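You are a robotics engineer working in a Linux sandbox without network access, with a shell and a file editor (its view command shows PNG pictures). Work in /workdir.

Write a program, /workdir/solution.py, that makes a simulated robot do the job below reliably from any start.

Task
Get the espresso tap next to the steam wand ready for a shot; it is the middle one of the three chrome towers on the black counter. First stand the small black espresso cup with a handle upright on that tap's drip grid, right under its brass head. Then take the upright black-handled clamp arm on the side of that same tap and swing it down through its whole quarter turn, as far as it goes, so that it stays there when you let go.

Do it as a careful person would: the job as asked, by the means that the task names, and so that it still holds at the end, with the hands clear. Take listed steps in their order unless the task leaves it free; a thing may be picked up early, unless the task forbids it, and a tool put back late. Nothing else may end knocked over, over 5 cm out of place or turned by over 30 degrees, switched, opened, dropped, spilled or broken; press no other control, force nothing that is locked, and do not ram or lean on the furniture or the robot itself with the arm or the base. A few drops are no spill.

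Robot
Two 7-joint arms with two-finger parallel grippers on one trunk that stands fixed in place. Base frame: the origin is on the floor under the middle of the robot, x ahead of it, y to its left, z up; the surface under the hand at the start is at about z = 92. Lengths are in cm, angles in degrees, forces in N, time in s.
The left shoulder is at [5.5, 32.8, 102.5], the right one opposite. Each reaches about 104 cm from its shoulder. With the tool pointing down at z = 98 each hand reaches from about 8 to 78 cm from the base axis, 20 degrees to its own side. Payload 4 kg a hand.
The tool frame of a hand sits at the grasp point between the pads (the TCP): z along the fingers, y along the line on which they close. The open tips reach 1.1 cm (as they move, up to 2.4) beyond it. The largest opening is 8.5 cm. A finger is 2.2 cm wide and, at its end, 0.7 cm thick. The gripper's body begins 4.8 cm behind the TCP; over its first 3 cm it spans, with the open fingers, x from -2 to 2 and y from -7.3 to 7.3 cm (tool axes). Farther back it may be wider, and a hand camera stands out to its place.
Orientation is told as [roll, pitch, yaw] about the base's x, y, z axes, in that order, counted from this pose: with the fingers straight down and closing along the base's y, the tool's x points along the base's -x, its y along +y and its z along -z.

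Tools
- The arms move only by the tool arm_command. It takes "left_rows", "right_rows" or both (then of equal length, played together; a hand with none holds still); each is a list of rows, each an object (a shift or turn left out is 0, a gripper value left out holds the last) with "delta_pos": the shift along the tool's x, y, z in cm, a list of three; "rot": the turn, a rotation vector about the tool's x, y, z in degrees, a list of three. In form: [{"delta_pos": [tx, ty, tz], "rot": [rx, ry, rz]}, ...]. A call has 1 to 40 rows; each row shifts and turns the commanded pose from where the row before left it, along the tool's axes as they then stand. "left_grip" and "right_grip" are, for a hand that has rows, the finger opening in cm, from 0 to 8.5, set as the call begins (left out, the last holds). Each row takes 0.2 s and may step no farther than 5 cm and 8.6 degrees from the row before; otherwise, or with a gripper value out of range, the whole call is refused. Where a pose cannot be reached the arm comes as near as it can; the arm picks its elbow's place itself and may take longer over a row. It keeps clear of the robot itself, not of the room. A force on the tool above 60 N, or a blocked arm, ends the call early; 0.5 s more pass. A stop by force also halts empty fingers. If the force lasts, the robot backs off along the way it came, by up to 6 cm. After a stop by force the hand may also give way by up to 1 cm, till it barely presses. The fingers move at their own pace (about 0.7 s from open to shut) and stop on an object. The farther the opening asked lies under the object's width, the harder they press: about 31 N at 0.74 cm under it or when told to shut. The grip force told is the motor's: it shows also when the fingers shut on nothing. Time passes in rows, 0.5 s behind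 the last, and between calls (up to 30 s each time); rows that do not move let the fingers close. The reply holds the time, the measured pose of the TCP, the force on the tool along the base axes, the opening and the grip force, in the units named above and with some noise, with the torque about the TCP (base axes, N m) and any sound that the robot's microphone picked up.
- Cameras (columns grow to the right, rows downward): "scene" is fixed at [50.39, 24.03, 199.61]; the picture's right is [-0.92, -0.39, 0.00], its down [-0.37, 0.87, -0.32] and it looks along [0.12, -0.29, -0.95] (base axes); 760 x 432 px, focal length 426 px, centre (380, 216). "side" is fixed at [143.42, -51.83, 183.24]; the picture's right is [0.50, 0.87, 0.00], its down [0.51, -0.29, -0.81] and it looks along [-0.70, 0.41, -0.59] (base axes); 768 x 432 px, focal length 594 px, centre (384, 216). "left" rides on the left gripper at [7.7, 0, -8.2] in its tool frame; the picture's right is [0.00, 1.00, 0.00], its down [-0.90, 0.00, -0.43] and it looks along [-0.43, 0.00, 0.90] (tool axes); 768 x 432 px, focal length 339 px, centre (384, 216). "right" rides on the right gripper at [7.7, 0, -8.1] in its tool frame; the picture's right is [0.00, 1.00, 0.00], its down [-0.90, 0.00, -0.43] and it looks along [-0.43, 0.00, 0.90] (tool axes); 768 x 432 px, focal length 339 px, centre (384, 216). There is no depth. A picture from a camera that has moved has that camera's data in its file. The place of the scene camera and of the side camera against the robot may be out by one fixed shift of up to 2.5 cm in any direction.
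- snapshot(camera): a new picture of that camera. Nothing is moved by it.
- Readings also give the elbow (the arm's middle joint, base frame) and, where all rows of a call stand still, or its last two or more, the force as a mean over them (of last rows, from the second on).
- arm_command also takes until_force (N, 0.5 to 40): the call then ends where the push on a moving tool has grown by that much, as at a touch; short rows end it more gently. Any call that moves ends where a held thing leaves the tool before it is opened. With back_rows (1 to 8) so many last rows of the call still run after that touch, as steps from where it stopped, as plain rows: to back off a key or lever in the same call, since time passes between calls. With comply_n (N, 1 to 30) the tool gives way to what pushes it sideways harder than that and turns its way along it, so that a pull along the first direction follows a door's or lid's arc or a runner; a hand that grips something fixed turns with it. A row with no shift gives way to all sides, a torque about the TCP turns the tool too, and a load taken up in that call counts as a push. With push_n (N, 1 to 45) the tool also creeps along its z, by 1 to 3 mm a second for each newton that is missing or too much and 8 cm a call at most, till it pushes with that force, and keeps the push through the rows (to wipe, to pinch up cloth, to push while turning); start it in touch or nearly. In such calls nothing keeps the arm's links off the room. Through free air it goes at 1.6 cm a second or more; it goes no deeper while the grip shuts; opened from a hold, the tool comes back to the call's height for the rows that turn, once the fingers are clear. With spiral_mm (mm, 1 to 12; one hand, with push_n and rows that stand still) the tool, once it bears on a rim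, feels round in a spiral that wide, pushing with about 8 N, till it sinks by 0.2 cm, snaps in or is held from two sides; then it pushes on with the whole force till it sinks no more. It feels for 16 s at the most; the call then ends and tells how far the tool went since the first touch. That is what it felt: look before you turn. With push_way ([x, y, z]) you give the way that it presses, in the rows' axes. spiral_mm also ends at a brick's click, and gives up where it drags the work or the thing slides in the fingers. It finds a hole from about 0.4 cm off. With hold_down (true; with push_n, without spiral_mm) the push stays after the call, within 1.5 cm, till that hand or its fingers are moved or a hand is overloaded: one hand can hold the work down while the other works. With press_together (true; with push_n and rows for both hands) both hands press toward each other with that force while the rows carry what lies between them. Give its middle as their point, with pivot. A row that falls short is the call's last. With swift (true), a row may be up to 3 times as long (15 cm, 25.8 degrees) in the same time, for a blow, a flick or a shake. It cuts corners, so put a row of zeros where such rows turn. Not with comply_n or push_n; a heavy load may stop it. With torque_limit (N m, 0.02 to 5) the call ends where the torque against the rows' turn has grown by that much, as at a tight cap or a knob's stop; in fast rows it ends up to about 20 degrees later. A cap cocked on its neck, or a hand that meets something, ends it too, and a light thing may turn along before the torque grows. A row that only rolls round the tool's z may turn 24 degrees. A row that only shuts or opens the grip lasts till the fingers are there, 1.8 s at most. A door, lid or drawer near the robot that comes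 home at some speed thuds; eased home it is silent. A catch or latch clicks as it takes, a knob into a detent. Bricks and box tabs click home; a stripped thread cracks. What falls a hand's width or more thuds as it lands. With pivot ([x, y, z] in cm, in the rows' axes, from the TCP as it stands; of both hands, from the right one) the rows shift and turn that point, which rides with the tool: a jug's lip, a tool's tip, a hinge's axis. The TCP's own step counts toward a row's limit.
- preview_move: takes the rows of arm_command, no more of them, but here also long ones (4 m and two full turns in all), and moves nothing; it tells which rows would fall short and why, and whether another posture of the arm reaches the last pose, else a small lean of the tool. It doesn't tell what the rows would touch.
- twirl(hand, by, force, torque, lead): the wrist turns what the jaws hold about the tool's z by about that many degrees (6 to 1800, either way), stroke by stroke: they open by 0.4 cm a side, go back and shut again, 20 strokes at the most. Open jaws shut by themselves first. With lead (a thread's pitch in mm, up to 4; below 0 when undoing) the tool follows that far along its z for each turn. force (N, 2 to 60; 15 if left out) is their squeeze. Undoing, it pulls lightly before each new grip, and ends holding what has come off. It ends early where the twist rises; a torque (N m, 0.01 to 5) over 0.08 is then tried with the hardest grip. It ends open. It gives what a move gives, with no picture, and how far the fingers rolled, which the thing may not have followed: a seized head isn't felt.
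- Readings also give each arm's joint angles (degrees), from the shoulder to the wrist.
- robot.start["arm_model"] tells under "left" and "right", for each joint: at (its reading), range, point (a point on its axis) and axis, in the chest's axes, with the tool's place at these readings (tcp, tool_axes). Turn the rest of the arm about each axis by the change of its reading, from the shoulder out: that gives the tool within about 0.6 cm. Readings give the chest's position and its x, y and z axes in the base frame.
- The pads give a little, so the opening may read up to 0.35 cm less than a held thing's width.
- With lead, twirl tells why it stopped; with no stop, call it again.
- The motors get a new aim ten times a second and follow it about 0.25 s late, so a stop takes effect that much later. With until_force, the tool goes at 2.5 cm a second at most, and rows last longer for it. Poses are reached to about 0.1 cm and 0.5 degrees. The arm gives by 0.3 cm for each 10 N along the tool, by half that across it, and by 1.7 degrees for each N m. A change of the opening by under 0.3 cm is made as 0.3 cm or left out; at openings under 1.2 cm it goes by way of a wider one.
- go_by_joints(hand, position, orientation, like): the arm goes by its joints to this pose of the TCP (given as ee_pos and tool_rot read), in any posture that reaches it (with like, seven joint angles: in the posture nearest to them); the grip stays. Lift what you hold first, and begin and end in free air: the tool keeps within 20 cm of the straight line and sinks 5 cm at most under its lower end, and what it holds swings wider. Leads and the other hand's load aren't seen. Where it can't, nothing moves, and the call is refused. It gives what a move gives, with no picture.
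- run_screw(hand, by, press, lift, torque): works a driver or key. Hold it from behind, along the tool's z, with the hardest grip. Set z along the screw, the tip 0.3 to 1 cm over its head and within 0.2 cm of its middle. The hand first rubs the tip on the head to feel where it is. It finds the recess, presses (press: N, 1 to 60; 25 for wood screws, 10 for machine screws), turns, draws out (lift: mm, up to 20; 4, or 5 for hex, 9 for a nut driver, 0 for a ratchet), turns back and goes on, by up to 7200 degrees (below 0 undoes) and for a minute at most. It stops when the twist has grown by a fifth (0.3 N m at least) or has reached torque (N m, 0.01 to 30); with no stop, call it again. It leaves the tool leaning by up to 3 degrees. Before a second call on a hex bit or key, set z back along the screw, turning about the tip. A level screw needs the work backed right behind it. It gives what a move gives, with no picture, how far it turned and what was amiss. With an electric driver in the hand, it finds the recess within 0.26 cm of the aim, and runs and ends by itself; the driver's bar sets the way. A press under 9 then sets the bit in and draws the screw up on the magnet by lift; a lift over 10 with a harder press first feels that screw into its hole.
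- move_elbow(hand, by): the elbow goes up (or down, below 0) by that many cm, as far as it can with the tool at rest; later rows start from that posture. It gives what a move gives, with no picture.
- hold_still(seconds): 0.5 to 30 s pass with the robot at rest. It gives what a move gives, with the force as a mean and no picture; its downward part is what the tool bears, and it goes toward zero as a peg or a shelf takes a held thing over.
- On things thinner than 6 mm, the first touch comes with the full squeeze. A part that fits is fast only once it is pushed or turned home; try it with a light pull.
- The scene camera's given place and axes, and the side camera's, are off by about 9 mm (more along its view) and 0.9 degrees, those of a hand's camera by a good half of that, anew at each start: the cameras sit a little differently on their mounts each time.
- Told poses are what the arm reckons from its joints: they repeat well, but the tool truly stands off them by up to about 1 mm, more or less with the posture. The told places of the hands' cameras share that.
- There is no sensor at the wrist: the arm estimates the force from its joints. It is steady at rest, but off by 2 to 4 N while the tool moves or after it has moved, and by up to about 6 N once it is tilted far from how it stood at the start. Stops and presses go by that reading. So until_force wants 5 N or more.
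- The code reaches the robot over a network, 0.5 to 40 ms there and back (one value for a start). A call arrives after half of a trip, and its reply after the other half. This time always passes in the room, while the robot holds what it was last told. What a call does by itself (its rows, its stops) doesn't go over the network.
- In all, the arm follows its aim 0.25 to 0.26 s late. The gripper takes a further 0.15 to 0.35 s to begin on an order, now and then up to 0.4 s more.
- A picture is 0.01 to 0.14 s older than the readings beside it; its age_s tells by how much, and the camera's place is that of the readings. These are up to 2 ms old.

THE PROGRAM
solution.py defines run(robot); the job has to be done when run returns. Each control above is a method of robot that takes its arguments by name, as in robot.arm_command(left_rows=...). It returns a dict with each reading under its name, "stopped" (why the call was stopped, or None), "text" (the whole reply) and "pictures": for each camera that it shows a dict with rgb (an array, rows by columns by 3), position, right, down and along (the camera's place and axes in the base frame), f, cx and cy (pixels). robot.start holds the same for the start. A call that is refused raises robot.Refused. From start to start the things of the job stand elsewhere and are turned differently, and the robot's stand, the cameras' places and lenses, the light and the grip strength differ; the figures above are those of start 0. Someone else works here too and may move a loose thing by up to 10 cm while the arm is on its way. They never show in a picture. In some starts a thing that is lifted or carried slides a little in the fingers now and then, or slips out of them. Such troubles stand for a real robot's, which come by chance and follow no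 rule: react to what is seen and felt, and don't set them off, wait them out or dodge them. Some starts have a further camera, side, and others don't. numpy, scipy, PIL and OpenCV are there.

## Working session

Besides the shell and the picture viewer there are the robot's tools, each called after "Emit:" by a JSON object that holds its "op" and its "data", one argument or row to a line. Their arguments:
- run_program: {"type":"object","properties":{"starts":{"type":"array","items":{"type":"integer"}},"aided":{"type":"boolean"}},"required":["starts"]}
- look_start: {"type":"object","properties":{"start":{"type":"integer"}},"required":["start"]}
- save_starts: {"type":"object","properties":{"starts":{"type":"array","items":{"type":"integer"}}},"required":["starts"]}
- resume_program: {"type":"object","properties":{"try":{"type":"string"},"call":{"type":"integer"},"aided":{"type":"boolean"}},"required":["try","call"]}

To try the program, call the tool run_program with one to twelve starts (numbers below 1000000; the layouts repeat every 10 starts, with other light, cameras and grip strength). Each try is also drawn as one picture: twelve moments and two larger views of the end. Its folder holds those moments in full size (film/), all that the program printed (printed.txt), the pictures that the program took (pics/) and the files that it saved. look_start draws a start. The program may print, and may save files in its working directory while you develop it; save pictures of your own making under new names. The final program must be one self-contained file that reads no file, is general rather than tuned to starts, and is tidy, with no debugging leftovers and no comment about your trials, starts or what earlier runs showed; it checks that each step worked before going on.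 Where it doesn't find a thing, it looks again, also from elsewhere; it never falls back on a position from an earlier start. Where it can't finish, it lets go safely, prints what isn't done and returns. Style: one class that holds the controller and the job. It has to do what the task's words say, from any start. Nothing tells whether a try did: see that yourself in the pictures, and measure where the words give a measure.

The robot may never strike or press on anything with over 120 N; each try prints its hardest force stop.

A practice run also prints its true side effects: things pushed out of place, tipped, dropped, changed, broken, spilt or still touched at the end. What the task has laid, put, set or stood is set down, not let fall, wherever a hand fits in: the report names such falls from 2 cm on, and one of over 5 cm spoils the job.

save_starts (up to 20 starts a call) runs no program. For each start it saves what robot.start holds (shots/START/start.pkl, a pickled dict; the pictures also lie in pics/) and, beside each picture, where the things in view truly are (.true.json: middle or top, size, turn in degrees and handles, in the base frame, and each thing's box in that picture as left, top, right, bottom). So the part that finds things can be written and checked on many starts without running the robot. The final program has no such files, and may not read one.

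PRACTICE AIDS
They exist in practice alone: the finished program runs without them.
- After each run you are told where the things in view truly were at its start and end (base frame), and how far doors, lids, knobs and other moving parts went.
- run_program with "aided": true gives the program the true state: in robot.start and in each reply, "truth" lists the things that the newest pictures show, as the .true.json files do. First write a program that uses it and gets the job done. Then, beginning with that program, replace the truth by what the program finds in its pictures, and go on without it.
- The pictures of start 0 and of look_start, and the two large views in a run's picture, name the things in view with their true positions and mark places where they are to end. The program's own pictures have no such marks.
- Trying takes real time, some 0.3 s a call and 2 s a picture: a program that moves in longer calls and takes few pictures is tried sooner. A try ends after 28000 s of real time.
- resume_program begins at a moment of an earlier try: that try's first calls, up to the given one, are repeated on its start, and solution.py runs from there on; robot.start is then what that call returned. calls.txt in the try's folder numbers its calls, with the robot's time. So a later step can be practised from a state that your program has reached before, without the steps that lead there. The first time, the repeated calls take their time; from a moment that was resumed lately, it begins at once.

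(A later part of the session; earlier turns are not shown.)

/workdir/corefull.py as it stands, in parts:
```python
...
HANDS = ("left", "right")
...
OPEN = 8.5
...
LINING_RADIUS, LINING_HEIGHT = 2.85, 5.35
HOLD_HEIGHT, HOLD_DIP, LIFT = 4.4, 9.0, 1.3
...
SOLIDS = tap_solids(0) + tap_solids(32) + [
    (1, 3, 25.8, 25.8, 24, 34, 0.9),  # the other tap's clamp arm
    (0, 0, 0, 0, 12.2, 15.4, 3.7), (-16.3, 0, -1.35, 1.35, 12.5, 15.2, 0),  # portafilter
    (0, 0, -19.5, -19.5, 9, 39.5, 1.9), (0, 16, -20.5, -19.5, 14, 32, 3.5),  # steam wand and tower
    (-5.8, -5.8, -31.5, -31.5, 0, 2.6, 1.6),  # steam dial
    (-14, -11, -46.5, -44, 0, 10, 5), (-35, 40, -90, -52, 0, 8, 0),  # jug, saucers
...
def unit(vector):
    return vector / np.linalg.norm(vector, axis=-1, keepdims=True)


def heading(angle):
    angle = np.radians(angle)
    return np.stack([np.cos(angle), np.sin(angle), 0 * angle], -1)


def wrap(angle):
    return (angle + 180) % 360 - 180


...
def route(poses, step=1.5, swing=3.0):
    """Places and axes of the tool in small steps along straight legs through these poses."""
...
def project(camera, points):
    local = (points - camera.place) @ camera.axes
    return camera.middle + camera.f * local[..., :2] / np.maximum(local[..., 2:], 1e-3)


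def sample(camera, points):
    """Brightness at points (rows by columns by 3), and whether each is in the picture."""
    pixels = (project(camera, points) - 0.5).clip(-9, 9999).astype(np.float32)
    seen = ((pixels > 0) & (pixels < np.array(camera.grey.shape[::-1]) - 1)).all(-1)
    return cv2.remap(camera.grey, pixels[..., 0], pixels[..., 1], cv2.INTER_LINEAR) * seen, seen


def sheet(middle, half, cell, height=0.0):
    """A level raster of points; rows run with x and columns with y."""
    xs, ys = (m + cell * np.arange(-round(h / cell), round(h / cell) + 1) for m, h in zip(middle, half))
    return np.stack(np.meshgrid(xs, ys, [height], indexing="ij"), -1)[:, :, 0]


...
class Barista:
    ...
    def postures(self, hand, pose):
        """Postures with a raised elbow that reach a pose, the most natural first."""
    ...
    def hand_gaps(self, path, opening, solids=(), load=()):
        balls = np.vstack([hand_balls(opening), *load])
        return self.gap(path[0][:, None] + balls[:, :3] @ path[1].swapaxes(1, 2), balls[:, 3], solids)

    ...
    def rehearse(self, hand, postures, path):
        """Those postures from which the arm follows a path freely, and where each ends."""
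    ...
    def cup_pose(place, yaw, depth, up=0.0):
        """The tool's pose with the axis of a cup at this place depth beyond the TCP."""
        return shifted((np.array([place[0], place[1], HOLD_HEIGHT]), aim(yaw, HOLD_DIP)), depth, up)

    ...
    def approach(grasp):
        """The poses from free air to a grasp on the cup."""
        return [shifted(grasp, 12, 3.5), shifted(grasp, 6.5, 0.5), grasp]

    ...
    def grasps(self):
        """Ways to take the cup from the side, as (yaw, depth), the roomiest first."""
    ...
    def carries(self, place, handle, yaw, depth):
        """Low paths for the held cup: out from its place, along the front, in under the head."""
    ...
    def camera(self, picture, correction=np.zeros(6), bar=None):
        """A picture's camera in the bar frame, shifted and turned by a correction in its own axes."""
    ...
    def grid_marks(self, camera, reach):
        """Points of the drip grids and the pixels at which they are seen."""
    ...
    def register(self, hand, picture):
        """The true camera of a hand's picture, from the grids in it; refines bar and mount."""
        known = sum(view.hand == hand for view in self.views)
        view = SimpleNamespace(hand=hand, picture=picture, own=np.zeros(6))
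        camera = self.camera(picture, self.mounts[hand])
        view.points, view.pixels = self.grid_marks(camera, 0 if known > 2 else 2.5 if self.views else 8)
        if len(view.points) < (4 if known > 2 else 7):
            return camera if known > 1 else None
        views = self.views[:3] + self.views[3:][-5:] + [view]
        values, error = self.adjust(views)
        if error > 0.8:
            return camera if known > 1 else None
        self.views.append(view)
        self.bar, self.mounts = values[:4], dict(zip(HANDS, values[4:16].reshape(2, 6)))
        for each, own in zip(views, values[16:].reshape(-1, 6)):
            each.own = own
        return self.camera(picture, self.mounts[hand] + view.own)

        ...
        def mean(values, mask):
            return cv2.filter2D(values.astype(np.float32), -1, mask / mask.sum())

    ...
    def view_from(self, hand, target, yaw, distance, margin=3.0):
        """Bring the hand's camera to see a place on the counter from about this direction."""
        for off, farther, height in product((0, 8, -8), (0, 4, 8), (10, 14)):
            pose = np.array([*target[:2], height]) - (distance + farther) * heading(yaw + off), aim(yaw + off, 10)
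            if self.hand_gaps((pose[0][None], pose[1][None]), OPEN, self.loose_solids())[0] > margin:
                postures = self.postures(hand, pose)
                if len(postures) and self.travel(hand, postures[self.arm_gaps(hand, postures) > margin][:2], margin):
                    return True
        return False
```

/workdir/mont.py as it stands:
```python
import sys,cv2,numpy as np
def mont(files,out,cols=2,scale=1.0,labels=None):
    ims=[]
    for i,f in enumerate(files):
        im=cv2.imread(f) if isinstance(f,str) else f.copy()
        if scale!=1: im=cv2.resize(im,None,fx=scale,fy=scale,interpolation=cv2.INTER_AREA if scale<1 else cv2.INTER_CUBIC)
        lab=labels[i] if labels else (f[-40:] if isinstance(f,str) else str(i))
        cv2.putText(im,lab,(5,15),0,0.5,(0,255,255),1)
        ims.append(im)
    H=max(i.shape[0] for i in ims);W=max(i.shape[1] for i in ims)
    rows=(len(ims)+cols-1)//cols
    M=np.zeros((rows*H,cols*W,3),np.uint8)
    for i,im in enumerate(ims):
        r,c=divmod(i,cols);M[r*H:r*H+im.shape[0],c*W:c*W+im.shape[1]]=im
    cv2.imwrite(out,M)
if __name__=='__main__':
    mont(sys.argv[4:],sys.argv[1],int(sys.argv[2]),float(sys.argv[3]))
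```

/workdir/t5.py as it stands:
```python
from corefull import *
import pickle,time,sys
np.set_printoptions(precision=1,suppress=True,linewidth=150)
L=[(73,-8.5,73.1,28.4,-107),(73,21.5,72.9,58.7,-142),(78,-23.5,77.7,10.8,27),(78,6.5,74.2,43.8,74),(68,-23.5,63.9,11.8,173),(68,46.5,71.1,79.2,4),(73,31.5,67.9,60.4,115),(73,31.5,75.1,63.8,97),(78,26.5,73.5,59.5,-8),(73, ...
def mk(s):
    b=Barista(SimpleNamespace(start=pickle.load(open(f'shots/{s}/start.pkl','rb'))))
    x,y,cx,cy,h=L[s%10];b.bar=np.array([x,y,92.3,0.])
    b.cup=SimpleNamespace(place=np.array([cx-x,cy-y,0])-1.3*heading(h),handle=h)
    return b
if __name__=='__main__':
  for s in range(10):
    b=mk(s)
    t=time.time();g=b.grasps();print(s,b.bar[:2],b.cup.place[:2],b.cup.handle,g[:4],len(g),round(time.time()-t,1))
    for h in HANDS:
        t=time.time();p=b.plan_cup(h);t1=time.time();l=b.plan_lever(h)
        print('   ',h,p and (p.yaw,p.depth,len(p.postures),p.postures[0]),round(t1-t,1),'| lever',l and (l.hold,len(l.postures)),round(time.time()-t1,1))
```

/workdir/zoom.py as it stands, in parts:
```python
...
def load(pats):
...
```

View /workdir/v/a.png

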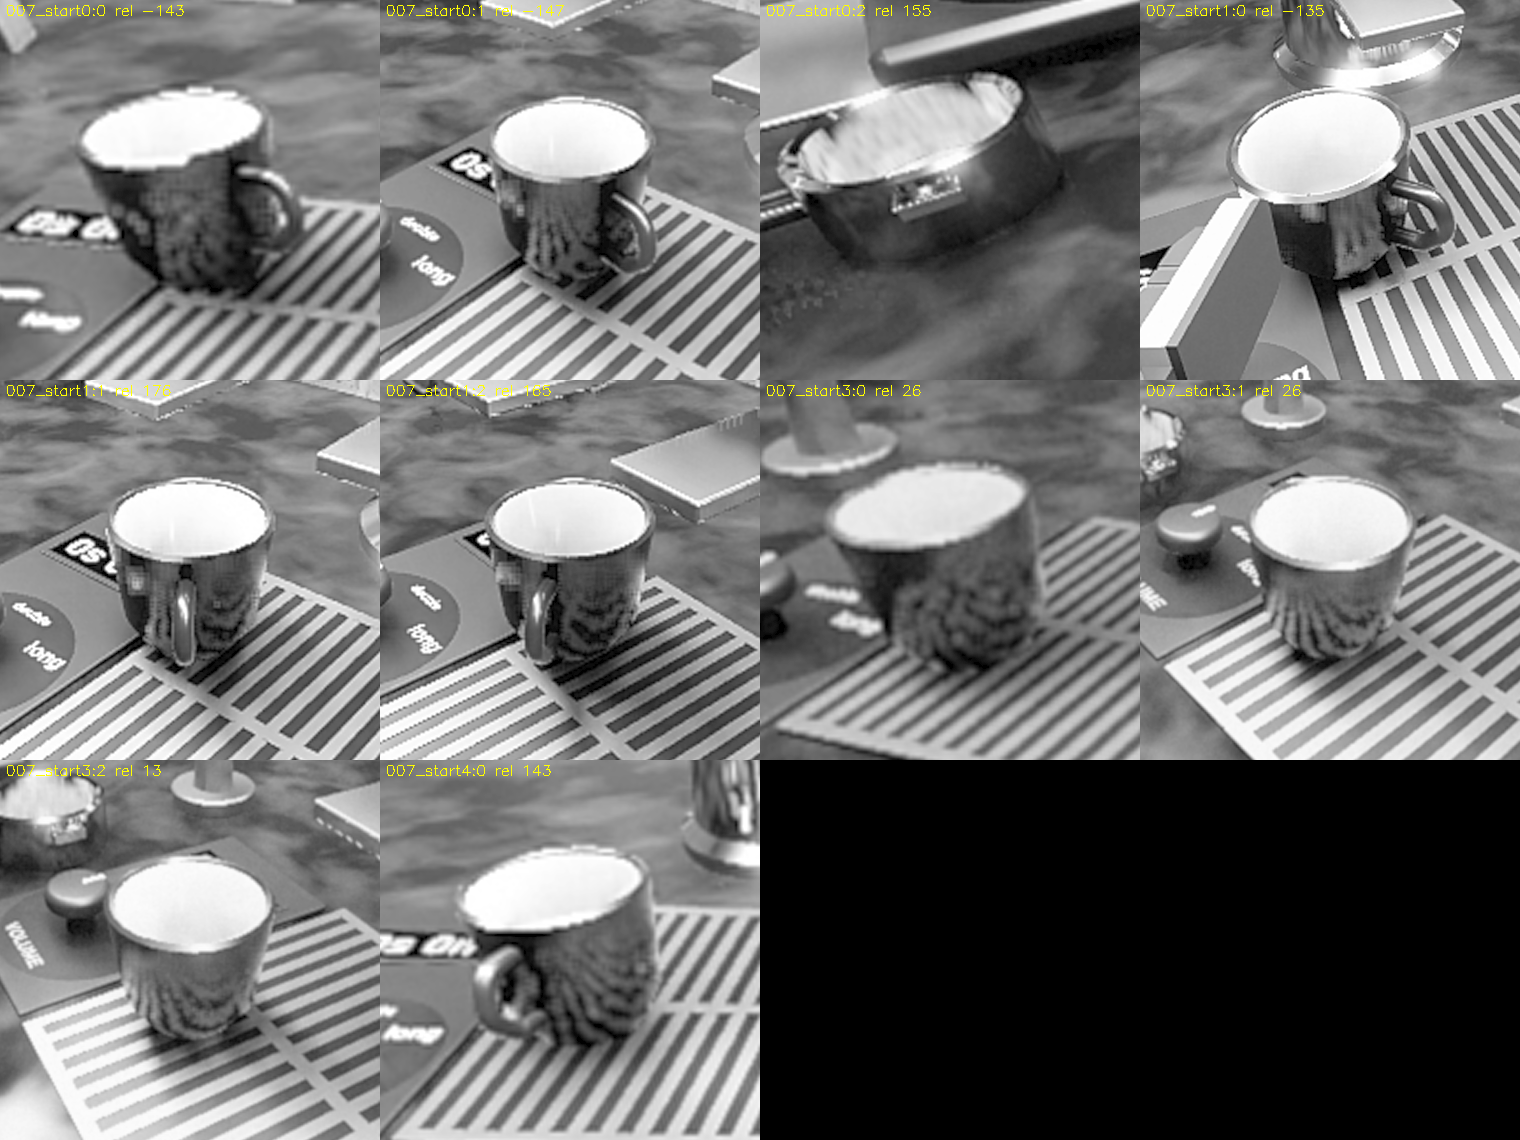

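```bash
cd /workdir; python3 - <<'E'
s=open('rest.py').read()
s=s.replace("""        view.points, view.pixels = self.grid_marks(camera, 0 if known > 2 else 2.5 if self.views else 8)
        if len(view.points) < (4 if known > 2 else 7):
            return camera if known > 1 else None
""","""        view.points, view.pixels = self.grid_marks(camera, 0 if known > 1 else 2.5 if self.views else 8)
        if len(view.points) < (4 if known > 1 else 7):
            return camera if known else None
""").replace("""        if error > 0.8:
            return camera if known > 1 else None""","""        if error > 0.8:
            return camera if known else None""")
s=s.replace("product((0, 8, -8), (0, 4, 8), (10, 14)):","product((0, 8, -8), (0, 4, -3, 8), (10, 14, 18)):")
open('rest.py','w').write(s)
E
cat core.py rest.py > corefull.py
cat > t6.py <<'E'
from t5 import *
class R:
    Refused=Exception
for s in range(10):
    b=mk(s);hand='left' if b.bar[1]>14 else 'right';cup=b.cup;b.cup=None
    def sw(hand,goal): return True
    b.swing_joints=sw
    print(s,hand,[(y,d) for y in (-30,-15,0,15,30,45) for d in (22,28) if b.view_from(hand,(-2,16),y,d,7)])
    b.cup=cup
    print('   near',[y for y in (-45,-30,-15,0,15,30,45,60) if b.view_from(hand,cup.place,y,14,2)])
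E
timeout 500 python3 t6.py
```

```text
0 right [(0, 22), (0, 28), (15, 22), (15, 28), (30, 22), (45, 22), (45, 28)]
   near [15, 30, 45, 60]
1 left [(-30, 22), (-30, 28), (-15, 22), (-15, 28), (15, 22), (15, 28), (30, 22), (30, 28), (45, 22), (45, 28)]
   near [-15, 0, 15, 30, 45, 60]
2 right [(-30, 22), (-30, 28), (-15, 22), (-15, 28), (0, 22), (0, 28), (15, 22), (15, 28), (30, 22), (30, 28), (45, 22), (45, 28)]
   near [-15, 0, 15, 30, 45, 60]
3 right [(15, 22), (15, 28), (30, 22), (30, 28), (45, 22), (45, 28)]
   near [30, 45, 60]
4 right [(-30, 22), (-15, 22), (-15, 28), (0, 22), (0, 28), (15, 22), (45, 22), (45, 28)]
   near [-15, 0, 15, 30, 45, 60]
5 left [(-30, 22), (-30, 28), (-15, 22), (-15, 28), (0, 22), (0, 28), (15, 22), (15, 28), (45, 22), (45, 28)]
   near [-30, -15, 0, 15, 30, 45, 60]
6 left [(-30, 22), (-30, 28), (-15, 22), (-15, 28), (0, 22), (0, 28), (30, 22), (30, 28), (45, 22), (45, 28)]
   near [-30, -15, 0, 15, 30, 45, 60]
7 left [(-30, 22), (-30, 28), (-15, 22), (-15, 28), (0, 22), (0, 28), (30, 22), (30, 28), (45, 22), (45, 28)]
   near [-30, -15, 0, 15, 30, 45, 60]
8 left [(-30, 22), (-30, 28), (-15, 22), (-15, 28), (0, 22), (0, 28), (15, 22), (30, 22), (30, 28), (45, 22), (45, 28)]
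   near [-30, -15, 0, 15, 30, 45, 60]
9 right [(-30, 22), (-30, 28), (-15, 22), (-15, 28), (0, 22), (30, 22), (30, 28), (45, 22), (45, 28)]
   near [-30, -15, 0, 15, 30, 45, 60]
```

```bash
cd /workdir; cat > hg.py <<'E'
from zoom import *
V=[v for v in load(['007_start[014]']) if v['place'] is not None and v['name']!='007_start0:2']
ims=[]
for v in V:
    # rectify onto the vertical plane of the handle
    r,z=np.meshgrid(np.arange(1.5,6.5,0.0125),np.arange(6,-0.0,-0.0125))
    P=v['place']+r[...,None]*heading(v['handle'])+z[...,None]*(0,0,1)
    im,_=sample(v['cam'],P);im=cv2.cvtColor((255*(im/255.)**0.6).astype(np.uint8),cv2.COLOR_GRAY2BGR)
    for k in range(2,7): cv2.line(im,(int((k-1.5)*80),0),(int((k-1.5)*80),480),(0,0,255),1)
    for k in range(1,6): cv2.line(im,(0,int((6-k)*80)),(400,int((6-k)*80)),(0,0,255),1)
    ims.append(im)
    print(v['name'],v['place'][:2]+v['bar'][:2]+1.3*heading(v['handle'])[:2]-v['centre'][:2])
mont([ims[i] for i in (0,1,2,5)],'v/a.png',4)
E
python3 hg.py
```

```text
007_start0:0 [-0.04674558 -1.07204836]
007_start0:1 [-0.69161852 -0.58921148]
007_start1:0 [ 0.55611352 -0.0670893 ]
007_start1:1 [ 0.24797026 -0.06227138]
007_start1:2 [0.27083247 0.00092479]
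007_start4:0 [-1.39935516  0.35877428]
```

View /workdir/v/a.png

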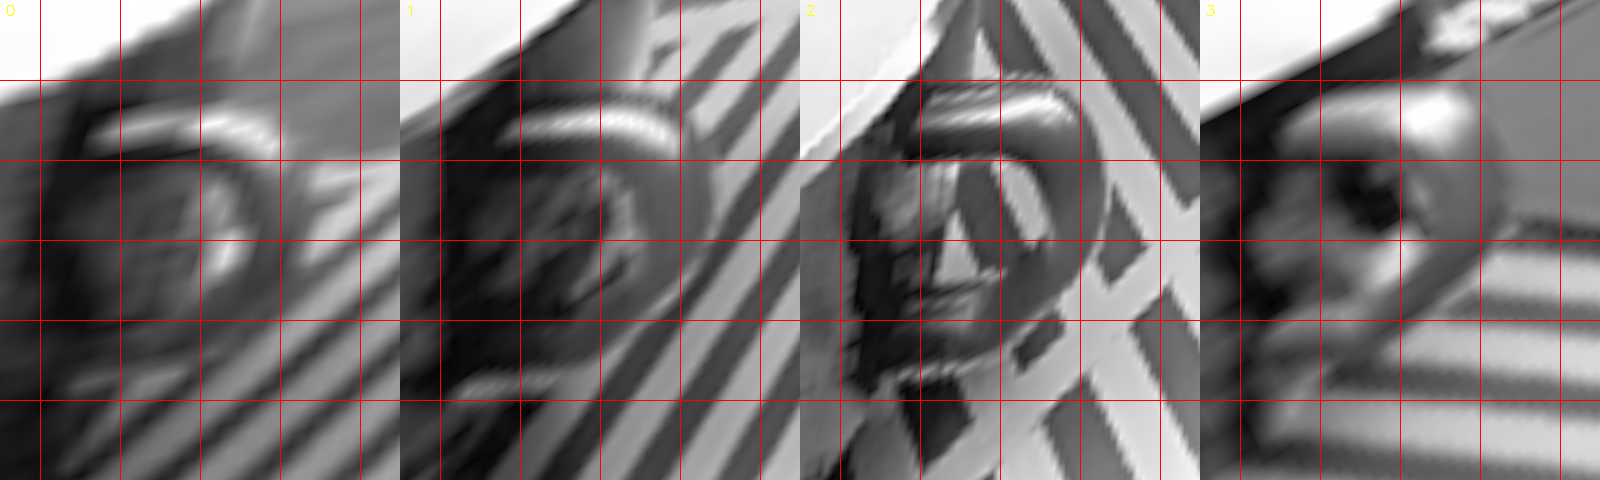

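```bash
cd /workdir; nproc; cat > t7.py <<'E'
from t5 import *
b=mk(0)
for yaw,depth in b.grasps():
    ap=b.approach(b.cup_pose(b.cup.place,yaw,depth))
    for h in HANDS:
        ps=b.postures(h,ap[0]);st,_=b.rehearse(h,ps,route(ap))
        print(yaw,depth,h,len(ps),len(st),len(list(b.carries(b.cup.place,b.cup.handle,yaw,depth))))
S=np.array(SOLIDS)
for yaw in range(-60,75,10):
  row=[]
  for depth in (0.7,1.4,2.2):
    path=route(b.approach(b.cup_pose(b.cup.place,yaw,depth)))
    g=[]
    for s in S:
        b.solids=s[None];g.append(b.hand_gaps(path,OPEN).min())
    row.append('%.1f(%d)'%(min(g),np.argmin(g)))
  print(yaw,row)
for f in (-55,-45,-35,-25,25,35,45,55,65):
    b.solids=S
    print('final',f,[round(b.hand_gaps(route([b.cup_pose((0,0),f,d,u) for u in (0,LIFT)]),6.2).min(),2) for d in (0.3,0.7,1.4)],[round(b.hand_gaps(route(b.approach(b.cup_pose((0,0),f,d))),8.5).min(),2) for d in (0.3,0.7,1.4)])
E
python3 t7.py
```

```text
2
45 0.7 left 5 5 0
45 0.7 right 5 5 0
45 1.1 left 5 5 0
45 1.1 right 5 5 0
45 1.4 left 5 5 0
45 1.4 right 5 5 0
45 0.3 left 5 5 0
45 0.3 right 5 5 0
-60 ['-3.9(28)', '-3.9(28)', '-3.9(28)']
-50 ['-3.9(28)', '-3.9(28)', '-3.9(28)']
-40 ['-3.9(28)', '-3.9(28)', '-3.9(28)']
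-30 ['-3.9(28)', '-3.9(28)', '-3.9(28)']
-20 ['-0.3(28)', '-0.5(28)', '-0.5(28)']
-10 ['0.7(19)', '0.7(19)', '0.7(19)']
0 ['0.6(19)', '0.6(19)', '0.7(19)']
10 ['0.5(19)', '0.6(19)', '0.7(19)']
20 ['0.9(19)', '1.1(19)', '1.2(0)']
30 ['1.0(0)', '1.1(0)', '1.2(0)']
40 ['1.0(0)', '1.1(0)', '1.2(0)']
50 ['0.3(11)', '0.3(11)', '0.7(11)']
60 ['-0.2(11)', '-0.1(11)', '0.0(22)']
70 ['-3.9(22)', '-3.9(22)', '-3.9(22)']
final -55 [np.float64(-0.8), np.float64(-0.8), np.float64(-0.8)] [np.float64(-0.8), np.float64(-0.8), np.float64(-0.8)]
final -45 [np.float64(-0.3), np.float64(-0.23), np.float64(-0.16)] [np.float64(-0.3), np.float64(-0.31), np.float64(-0.21)]
final -35 [np.float64(0.91), np.float64(0.97), np.float64(1.05)] [np.float64(0.91), np.float64(0.97), np.float64(1.04)]
final -25 [np.float64(-0.01), np.float64(0.16), np.float64(0.45)] [np.float64(-0.01), np.float64(0.16), np.float64(0.45)]
final 25 [np.float64(-0.01), np.float64(0.16), np.float64(0.45)] [np.float64(-0.01), np.float64(0.16), np.float64(0.45)]
final 35 [np.float64(0.91), np.float64(0.97), np.float64(1.08)] [np.float64(0.91), np.float64(0.97), np.float64(1.08)]
final 45 [np.float64(0.86), np.float64(0.97), np.float64(1.08)] [np.float64(0.91), np.float64(0.97), np.float64(1.08)]
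final 55 [np.float64(0.91), np.float64(0.97), np.float64(1.08)] [np.float64(0.91), np.float64(0.97), np.float64(1.08)]
final 65 [np.float64(0.81), np.float64(0.63), np.float64(0.37)] [np.float64(-0.75), np.float64(-0.75), np.float64(-0.75)]
```

```bash
cd /workdir; python3 - <<'E'
import json,glob
for f in sorted(glob.glob('shots/0/pics/*.true.json')+glob.glob('shots/0/*.true.json'))[:4]:
    d=json.load(open(f)); d=d if isinstance(d,list) else d.get('things',d)
    if 'scene' in f:
        for t in d: print({k:v for k,v in t.items() if k in('name','centre','size','foot_top_z')})
E
python3 mont.py v/a.png 2 1.0 runs/007_start1/pics/$(ls runs/007_start1/pics | grep left.png | sed -n 3p) runs/007_start5/pics/$(ls runs/007_start5/pics | grep left.png | sed -n 2p)
```

```text
{'name': 'espresso cup', 'centre': [73.1, 28.4, 95.1], 'size': [8.7, 6.1, 5.5], 'foot_top_z': [92.3, 97.9]}
{'name': 'right espresso tap drip tray', 'size': [11.0, 11.0]}
{'name': 'right espresso tap clamp lever', 'centre': [74.6, -14.7, 119.4]}
{'name': 'portafilter', 'centre': [46.2, 45.0, 93.6], 'size': [8.6, 19.6, 3.2], 'foot_top_z': [92.0, 95.2]}
{'name': 'hand tamper', 'centre': [64.4, 45.5, 96.5], 'size': [5.7, 5.7, 9.0], 'foot_top_z': [92.0, 101.0]}
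{'name': 'left espresso tap paddle', 'centre': [69.1, 23.5, 122.1]}
{'name': 'espresso grinder hopper gate', 'centre': [54.1, 62.0, 124.0]}
{'name': 'milk jug', 'centre': [61.5, -52.8, 97.0], 'size': [12.4, 8.5, 10.0], 'foot_top_z': [92.0, 102.0]}
{'name': 'left espresso tap volume dial', 'centre': [67.2, 35.5, 93.9]}
{'name': 'steam tower stop at dial', 'centre': [67.2, -40.0, 93.9]}
{'name': 'steam wand', 'centre': [73.0, -28.0, 120.5]}
{'name': 'left espresso tap shower head', 'centre': [73.0, 23.5, 113.4]}
{'name': 'left espresso tap clamp lever', 'centre': [74.6, 17.3, 119.4]}
{'name': 'right espresso tap paddle', 'centre': [69.1, -8.5, 122.1]}
{'name': 'portafilter', 'centre': [66.8, -8.5, 106.1], 'size': [8.6, 19.6, 3.2], 'foot_top_z': [104.5, 107.7]}
{'name': 'right espresso tap shower head', 'centre': [73.0, -8.5, 113.4]}
```

View /workdir/v/a.png

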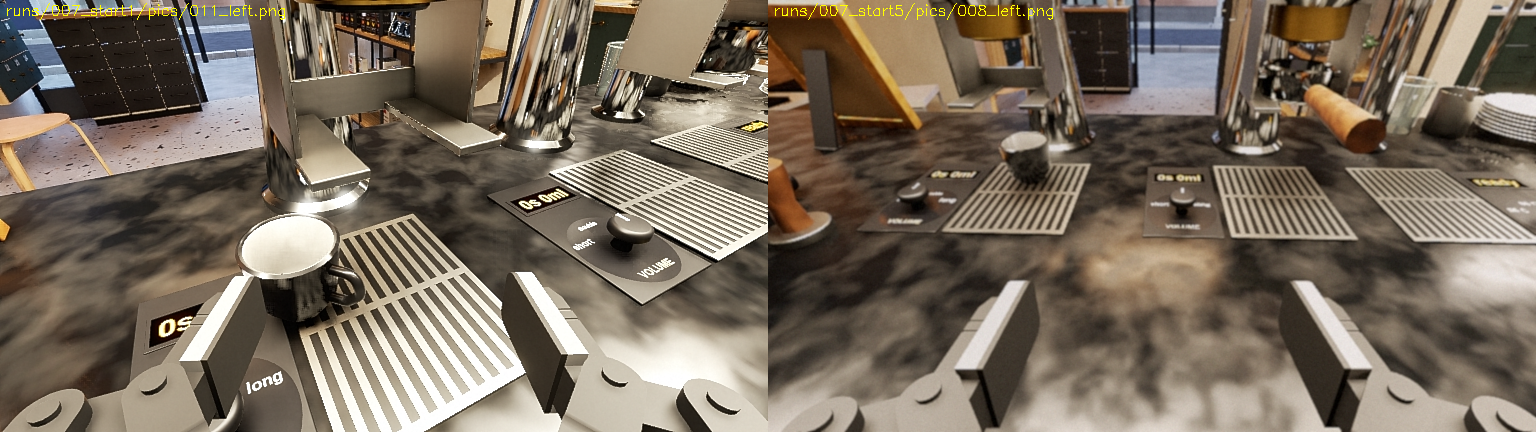

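```bash
cd /workdir; cat > hv.py <<'E'
from zoom import *
HANDLE_LINE=np.array([(2.9,4.37),(3.6,4.5),(4.4,4.4),(4.85,3.9),(4.95,3.3),(4.65,2.6),(4.0,2.0),(3.2,1.65),(2.5,1.6)])
from scipy.interpolate import CubicSpline
def handle_votes(camera,place,thr=0.3,eps=0.06,mode=0):
    line=CubicSpline(np.arange(9),HANDLE_LINE)(np.linspace(0,8,25))
    tube=place+heading(np.arange(0,360,3.0))[:,None]*line[:,:1]+line[:,1:]*(0,0,1)
    scale=camera.f/np.linalg.norm(place+(0,0,3)-camera.place)
    shade=cv2.GaussianBlur(np.log(camera.grey+20),(0,0),max(0.6,0.05*scale))
    gy,gx=np.gradient(shade*scale)
    pixels=project(camera,tube)
    along=np.gradient(pixels,axis=1);length=np.linalg.norm(along,axis=-1)/scale;along=unit(along)
    across=along[...,::-1]*(1,-1)
    # hidden
    toward=unit(camera.place-tube)
    ray=tube[...,None,:]+toward[...,None,:]*np.arange(0.2,9,0.3)[:,None]-place
    hidden=((np.hypot(ray[...,0],ray[...,1])<np.interp(ray[...,2],(0,2,5.55),(2.1,2.8,3.15)))&(ray[...,2]<5.7)).any(-1)
    sides=[]
    for ts in (np.linspace(-0.45,-0.1,4),np.linspace(0.1,0.45,4)):
        n=t=0
        for k in ts:
            p=(pixels+k*scale*across-0.5).astype(np.float32)
            g=np.stack([cv2.remap(a,p[...,0],p[...,1],cv2.INTER_LINEAR) for a in (gx,gy)],-1)
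            n=n+(g*across).sum(-1)**2/4;t=t+(g*along).sum(-1)**2/4
        sides.append((n,t))
    if mode==0:
        fit=np.mean([(n-t)/(n+t+eps) for n,t in sides],0)
    elif mode==1:
        fit=np.min([(n-t)/(n+t+eps) for n,t in sides],0)
    elif mode==2:
        fit=np.mean([n/(n+6*t+eps) for n,t in sides],0)
    elif mode==3:
        fit=np.min([n/(n+6*t+eps) for n,t in sides],0)
    return ((fit-thr)*length*~hidden).sum(1)
if __name__=='__main__':
    V=[v for v in load(['007_*','004_*']) if v['place'] is not None and v['name']!='007_start0:2' and v['place'][1]>15]
    for mode,thr in((0,.45),(1,.25),(2,.45),(3,.3)):
        print('mode',mode)
        for v in V:
            s=handle_votes(v['cam'],v['place'],thr,mode=mode);a=np.arange(0,360,3.);e=wrap(a-v['handle'])
            d=v['place']-v['cam'].place
            print(' %s r%d: %.1f/%.1f e%d;'%(v['name'][9:],wrap(v['handle']-np.degrees(np.arctan2(d[1],d[0]))),s[abs(e)<8].max(),s[abs(e)>15].max(),e[s.argmax()]),end='')
        print()
E
python3 hv.py
```

```text
mode 0
 0:0 r-143: 0.4/0.0 e2; 0:1 r-147: 0.7/0.1 e-1; 1:0 r-135: 0.7/0.0 e1; 1:1 r176: 0.4/0.3 e1; 1:2 r165: -0.0/0.0 e148; 3:0 r26: 0.0/0.0 e16; 3:1 r26: 0.0/0.0 e-74; 3:2 r13: 0.0/0.0 e34; 4:0 r143: 0.3/0.0 e1; 5:1 r19: 0.0/0.0 e-67; 5:2 r4: 0.0/0.0 e-4; 5:3 r-15: 0.0/0.0 e-4; 5:4 r-34: 0.0/0.0 e-4; 2:0 r-4: 0.0/0.1 e-42; 2:1 r25: 0.0/0.4 e156; 2:2 r-25: 0.0/0.0 e-15; 2:3 r-7: 0.0/0.0 e-27; 2:4 r-7: 0.0/0.1 e-45; 2:5 r-6: 0.0/0.5 e153; 2:6 r-6: 0.0/0.3 e152;
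mode 1
 0:0 r-143: 0.4/0.0 e2; 0:1 r-147: 0.6/0.0 e-1; 1:0 r-135: 0.6/0.0 e1; 1:1 r176: 0.4/0.5 e-101; 1:2 r165: -0.1/0.0 e148; 3:0 r26: 0.0/0.1 e16; 3:1 r26: 0.0/0.5 e-104; 3:2 r13: 0.0/0.6 e-110; 4:0 r143: -0.1/0.5 e112; 5:1 r19: 0.0/0.0 e-4; 5:2 r4: 0.0/0.0 e-4; 5:3 r-15: 0.0/0.0 e-4; 5:4 r-34: 0.0/0.0 e-4; 2:0 r-4: 0.0/0.0 e-90; 2:1 r25: 0.0/0.5 e156; 2:2 r-25: 0.0/0.0 e-15; 2:3 r-7: 0.0/0.1 e-87; 2:4 r-7: 0.0/0.1 e-45; 2:5 r-6: 0.0/1.0 e153; 2:6 r-6: 0.0/0.9 e152;
mode 2
 0:0 r-143: 0.2/0.0 e2; 0:1 r-147: 0.4/0.0 e-1; 1:0 r-135: 0.5/0.0 e1; 1:1 r176: 0.2/0.1 e1; 1:2 r165: 0.0/0.0 e1; 3:0 r26: 0.0/0.0 e16; 3:1 r26: 0.0/0.2 e-104; 3:2 r13: 0.0/0.1 e-101; 4:0 r143: 0.2/0.0 e1; 5:1 r19: 0.0/0.0 e-67; 5:2 r4: 0.0/0.0 e-4; 5:3 r-15: 0.0/0.0 e-4; 5:4 r-34: 0.0/0.0 e-4; 2:0 r-4: 0.0/0.0 e-42; 2:1 r25: 0.0/0.1 e156; 2:2 r-25: 0.0/0.0 e-15; 2:3 r-7: 0.0/0.0 e-27; 2:4 r-7: 0.0/0.0 e-45; 2:5 r-6: 0.0/0.3 e150; 2:6 r-6: 0.0/0.0 e-28;
mode 3
 0:0 r-143: 0.4/0.0 e2; 0:1 r-147: 0.3/0.0 e-1; 1:0 r-135: 0.4/0.0 e-5; 1:1 r176: 0.1/0.3 e-101; 1:2 r165: 0.1/0.0 e1; 3:0 r26: 0.0/0.2 e-107; 3:1 r26: 0.0/0.6 e-104; 3:2 r13: 0.0/0.7 e-110; 4:0 r143: 0.1/0.6 e112; 5:1 r19: 0.0/0.0 e-4; 5:2 r4: 0.0/0.1 e176; 5:3 r-15: 0.0/0.1 e152; 5:4 r-34: 0.0/0.2 e161; 2:0 r-4: 0.0/0.2 e-90; 2:1 r25: 0.0/0.2 e153; 2:2 r-25: 0.0/0.1 e-93; 2:3 r-7: 0.0/0.1 e-84; 2:4 r-7: 0.0/0.3 e141; 2:5 r-6: 0.0/0.8 e141; 2:6 r-6: 0.0/0.3 e152;
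```

```bash
cd /workdir; cat > cf.py <<'E'
from zoom import *
def fit_lining(camera, guess):
        rays, radii = heading(np.arange(0, 360, 6.0)), np.arange(1.8, 4.0, 0.04)
        middle, radius = np.array(guess, float), LINING_RADIUS
        for width in (0.8, 0.35):
            image, seen = sample(camera, middle + rays[:, None] * radii[:, None])
            drop = -np.gradient(cv2.GaussianBlur(image, (9, 1), 1.5), axis=1) * (abs(radii - radius) < width)
            sharp = seen.all(1) & (drop.max(1) > 0.02 * np.median(image[:, 0]))
            if sharp.sum() < 30:
                return 'unsharp %d'%sharp.sum()
            edge = (middle + rays * radii[drop.argmax(1), None])[sharp, :2]
            fit = least_squares(lambda v: np.linalg.norm(edge - v[:2], axis=1) - v[2],
                                [*middle[:2], radius], loss="cauchy", f_scale=0.06)
            middle[:2], radius = fit.x[:2], fit.x[2]
        inl=(abs(fit.fun) < 0.15).sum()
        middle = camera.place + (middle - camera.place) * LINING_RADIUS / radius
        toward = np.degrees(np.arctan2(*(camera.place - middle)[1::-1]))
        inside, _ = sample(camera, middle + rays[:, None] * np.linspace(0.3, 2.3, 6)[:, None])
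        wall, _ = sample(camera, middle + 2.9 * heading(toward + np.linspace(-50, 50, 11))[:, None]
                         - np.outer((1, 1.6, 2.2, 2.8), (0, 0, 1)))
        white = np.median(inside)
        return 'inl %d r %.2f wall %.2f p15 %.2f white %d'%(inl,radius,np.median(wall)/white,np.percentile(inside,15)/white,white)
def cands(camera):
        cell = 0.15
        points = sheet((-12, 17), (26, 34), cell, LINING_HEIGHT)
        image, seen = sample(camera, points)
        shade = np.log(image + 15)
        radius = np.linalg.norm(sheet((0, 0), (3.4, 3.4), cell), axis=-1)
        def mean(values, mask):
            return cv2.filter2D(values.astype(np.float32), -1, mask / mask.sum())
        inside = mean(shade, radius < 2.5)
        spread = np.sqrt((mean(shade ** 2, radius < 2.5) - inside ** 2).clip(0))
        score = (inside - mean(shade, (radius > 3) & (radius < 3.4)) - spread) * (mean(seen, radius < 3.4) > 0.9)
        for _ in range(5):
            _, best, _, (j, i) = cv2.minMaxLoc(score)
            yield best,points[i,j]
            score[max(0, i - 15):i + 15, max(0, j - 15):j + 15] = 0
np.set_printoptions(precision=1,suppress=True)
for v in load(sys.argv[1:]):
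    t=v['centre'][:2]-v['bar'][:2]
    for k,(s,p) in enumerate(cands(v['cam'])):
        true=np.linalg.norm(p[:2]-t)<3.2
        r=fit_lining(v['cam'],p)
        if true or (r[0]=='i' and int(r.split()[1])>=28): print(v['name'],'TRUE ' if true else 'false',k,'%.2f'%s,p[:2],r)
E
python3 cf.py '007_*' '004_*'
```

```text
007_start0:0 TRUE  1 0.81 [ 0.  37.8] inl 38 r 2.89 wall 0.11 p15 0.98 white 250
007_start0:1 TRUE  1 0.90 [ 0.2 37.8] inl 50 r 2.87 wall 0.13 p15 0.94 white 241
007_start0:2 false 0 1.00 [-19.8  48. ] inl 36 r 2.62 wall 0.09 p15 0.95 white 187
007_start0:2 TRUE  1 1.00 [ 0.2 38. ] inl 58 r 2.85 wall 0.12 p15 0.94 white 228
007_start1:0 TRUE  0 0.72 [ 0.6 37.8] inl 48 r 2.97 wall 0.08 p15 0.91 white 234
007_start1:1 TRUE  0 0.94 [ 0.6 37.8] inl 51 r 2.87 wall 0.16 p15 0.96 white 248
007_start1:2 TRUE  0 0.99 [ 0.6 37.8] inl 58 r 2.86 wall 0.12 p15 0.95 white 224
007_start3:0 TRUE  0 0.86 [-4.4 36. ] inl 40 r 2.99 wall 0.17 p15 0.97 white 215
007_start3:1 TRUE  0 0.82 [-4.2 36. ] inl 48 r 2.90 wall 0.24 p15 0.96 white 236
007_start3:1 false 2 0.69 [-6.5 48. ] inl 29 r 2.61 wall 0.16 p15 0.93 white 203
007_start3:2 TRUE  0 0.92 [-4.2 36. ] inl 45 r 2.89 wall 0.23 p15 0.95 white 238
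007_start3:2 false 1 0.70 [-5.9 47.8] inl 31 r 2.55 wall 0.17 p15 0.94 white 201
007_start4:0 TRUE  0 0.85 [-3.5 35.1] inl 45 r 2.95 wall 0.17 p15 0.97 white 242
007_start5:1 TRUE  1 0.69 [ 1.7 32.6] inl 44 r 2.88 wall 0.19 p15 0.90 white 196
007_start5:2 TRUE  0 0.58 [ 1.8 32.6] inl 45 r 2.87 wall 0.23 p15 0.88 white 191
007_start5:3 TRUE  2 0.50 [ 1.8 32.6] inl 49 r 2.85 wall 0.23 p15 0.91 white 184
007_start5:4 TRUE  1 0.68 [ 1.8 32.6] inl 49 r 2.84 wall 0.24 p15 0.92 white 176
004_start2:0 TRUE  0 0.71 [-1.5 33.8] inl 44 r 2.85 wall 0.23 p15 0.95 white 186
004_start2:1 TRUE  1 0.56 [-1.7 33.8] inl 48 r 2.96 wall 0.24 p15 0.91 white 196
004_start2:2 TRUE  1 0.66 [-1.3 33.6] inl 43 r 2.89 wall 0.18 p15 0.94 white 224
004_start2:3 TRUE  0 0.74 [-1.5 33.8] inl 52 r 2.84 wall 0.24 p15 0.93 white 214
004_start2:3 false 3 0.39 [ 3.1 29. ] inl 31 r 2.06 wall 0.45 p15 0.74 white 253
004_start2:4 TRUE  0 0.76 [-1.3 33.8] inl 53 r 2.86 wall 0.24 p15 0.94 white 178
004_start2:5 TRUE  0 0.71 [-1.3 33.8] inl 51 r 2.86 wall 0.28 p15 0.87 white 175
004_start2:6 TRUE  0 0.82 [-1.3 33.8] inl 52 r 2.86 wall 0.27 p15 0.87 white 202
004_start2:9 TRUE  2 0.54 [-0.3  0.2] inl 49 r 2.97 wall 0.29 p15 0.89 white 152
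004_start2:10 false 1 0.56 [-17.7  47.5] inl 45 r 2.57 wall 0.27 p15 0.84 white 109
004_start2:11 false 4 0.45 [ 7.2 -1.1] inl 45 r 2.99 wall 0.43 p15 0.98 white 135
004_start2:14 false 3 0.45 [2.5 7.1] inl 29 r 2.72 wall 0.89 p15 0.57 white 197
```

```bash
cd /workdir; sed -n 63,76p runs/004_start2/calls.txt | tr '\n' ';'; cat > solution.py <<'E'
def run(robot):
    def lev(r): print(r['time'],r['right_opening'],r['right_wrist_force'],[t.get('now') for t in r.get('truth',[]) if t['name']=='right espresso tap clamp lever'])
    r=robot.arm_command(right_rows=[{}]*4,right_grip=4.5)
    r=robot.arm_command(right_rows=[{'delta_pos':[0,0,-1]}]*6)
    for i in range(2):
        r=robot.hold_still(seconds=2);s=robot.snapshot(camera='right');r['truth']=s['truth'];lev(r)
E
```

```text
63 119.1 s hold_still;64 119.1 s snapshot;65 120.5 s arm_command;66 121.6 s arm_command;67 122.7 s arm_command;68 123.8 s arm_command;69 124.9 s arm_command;70 126.0 s arm_command;71 127.1 s arm_command;72 128.3 s arm_command;73 129.4 s arm_command;74 130.5 s arm_command;75 131.4 s arm_command;76 132.3 s arm_command;
```

Emit:
{"op": "resume_program", "data": {
  "try": "004_start2",
  "call": 72,
  "aided": true
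}}

```text
start 2: the program ran to its end; ended at 137 s after 6 calls; force stops 0; side effects: none; picture: runs/008_start2/film.png
truly, at the start (base frame, cm): espresso cup middle [77.7, 10.8, 95.1], turned 27.0 degrees; right espresso tap drip tray top [78.0, -23.5, 92.3], turned -90.0 degrees; right espresso tap clamp lever middle [79.6, -29.7, 119.4], turned to 0.0 degrees (shut 0.0, open 85.0); portafilter middle [40.6, 30.0, 93.6], turned -90.0 degrees; hand tamper middle [58.8, 30.5, 96.5], turned 90.0 degrees; espresso grinder hopper gate middle [59.1, 47.0, 124.0], slid to 0.0 (shut 0.0, open 3.0); knock drawer middle [48.8, 39.4, 78.2], slid to 0.0 (shut 0.0, open 31.2); right espresso tap paddle middle [74.1, -23.5, 122.1], turned to 0.0 degrees (shut 0.0, open 50.0); portafilter middle [71.8, -23.5, 106.1], turned -90.0 degrees; left espresso tap volume dial middle [72.2, 20.5, 93.9], turned to 60.0 degrees (shut 0.0, open 120.0); right espresso tap shower head middle [78.0, -23.5, 113.4], slid to 0.0 (shut 0.0, open 2.7); steam wand middle [78.0, -43.0, 120.5], slid to 0.0 (shut 0.0, open 9.8); top bar tool drawer middle [53.5, -39.0, 73.9], slid to 0.0 (shut 0.0, open 40.6)
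truly, at the end (base frame, cm): espresso cup middle [79.0, -22.8, 95.1], turned 28.0 degrees; right espresso tap drip tray top [78.0, -23.5, 92.3], turned -90.0 degrees; right espresso tap clamp lever middle [76.6, -29.7, 118.4], turned to 63.6 degrees (shut 0.0, open 85.0); right espresso tap paddle middle [74.1, -23.5, 122.1], turned to 0.0 degrees (shut 0.0, open 50.0); steam wand middle [78.0, -43.0, 120.5], slid to 0.0 (shut 0.0, open 9.8); right espresso tap shower head middle [78.0, -23.5, 111.4], slid to 2.03 (shut 0.0, open 2.7); portafilter middle [71.8, -23.5, 106.1], turned -90.0 degrees; portafilter middle [40.6, 30.0, 93.6], turned -90.0 degrees; hand tamper middle [58.8, 30.5, 96.5], turned 90.0 degrees; steam tower valve middle [91.6, -45.0, 121.0], turned to 0.0 degrees (shut 0.0, open 45.0); espresso grinder hopper gate middle [59.1, 47.0, 124.0], slid to 0.0 (shut 0.0, open 3.0); right espresso tap volume dial middle [72.2, -11.5, 93.9], turned to 60.0 degrees (shut 0.0, open 120.0); steam tower stop at dial middle [72.2, -55.0, 93.9], turned to 60.0 degrees (shut 0.0, open 120.0); knock drawer middle [48.8, 39.4, 78.2], slid to 0.0 (shut 0.0, open 31.2); left espresso tap clamp lever middle [79.6, 2.3, 119.4], turned to 0.0 degrees (shut 0.0, open 85.0); left espresso tap paddle middle [74.1, 8.5, 122.1], turned to 0.0 degrees (shut 0.0, open 50.0)
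truly, parts that move: right espresso tap clamp lever turns from 0 (shut) to 85 (open) degrees: 0 at the start, 0 to 63.6 on the way, 63.6 at the end; espresso grinder hopper gate slides from 0 (shut) to 30 (open) mm: 0 at the start, 0 to 0 on the way, 0 at the end; knock drawer slides from 0 (shut) to 312 (open) mm: 0 at the start, 0 to 0 on the way, 0 at the end; right espresso tap paddle turns from 0 (shut) to 50 (open) degrees: 0 at the start, 0 to 0 on the way, 0 at the end; left espresso tap volume dial turns from 0 (shut) to 120 (open) degrees: 60 at the start, 60 to 60 on the way, 60 at the end; right espresso tap shower head slides from 0 (shut) to 27 (open) mm: 0 at the start, 0 to 20.3 on the way, 20.3 at the end; steam wand slides from 0 (shut) to 98 (open) mm: 0 at the start, 0 to 0 on the way, 0 at the end; top bar tool drawer slides from 0 (shut) to 406 (open) mm: 0 at the start, 0 to 0 on the way, 0 at the end
134.6 4.48 [1.0, 1.4, -2.3] [63.6]
137.2 4.48 [0.8, 1.5, -2.2] [63.6]
```

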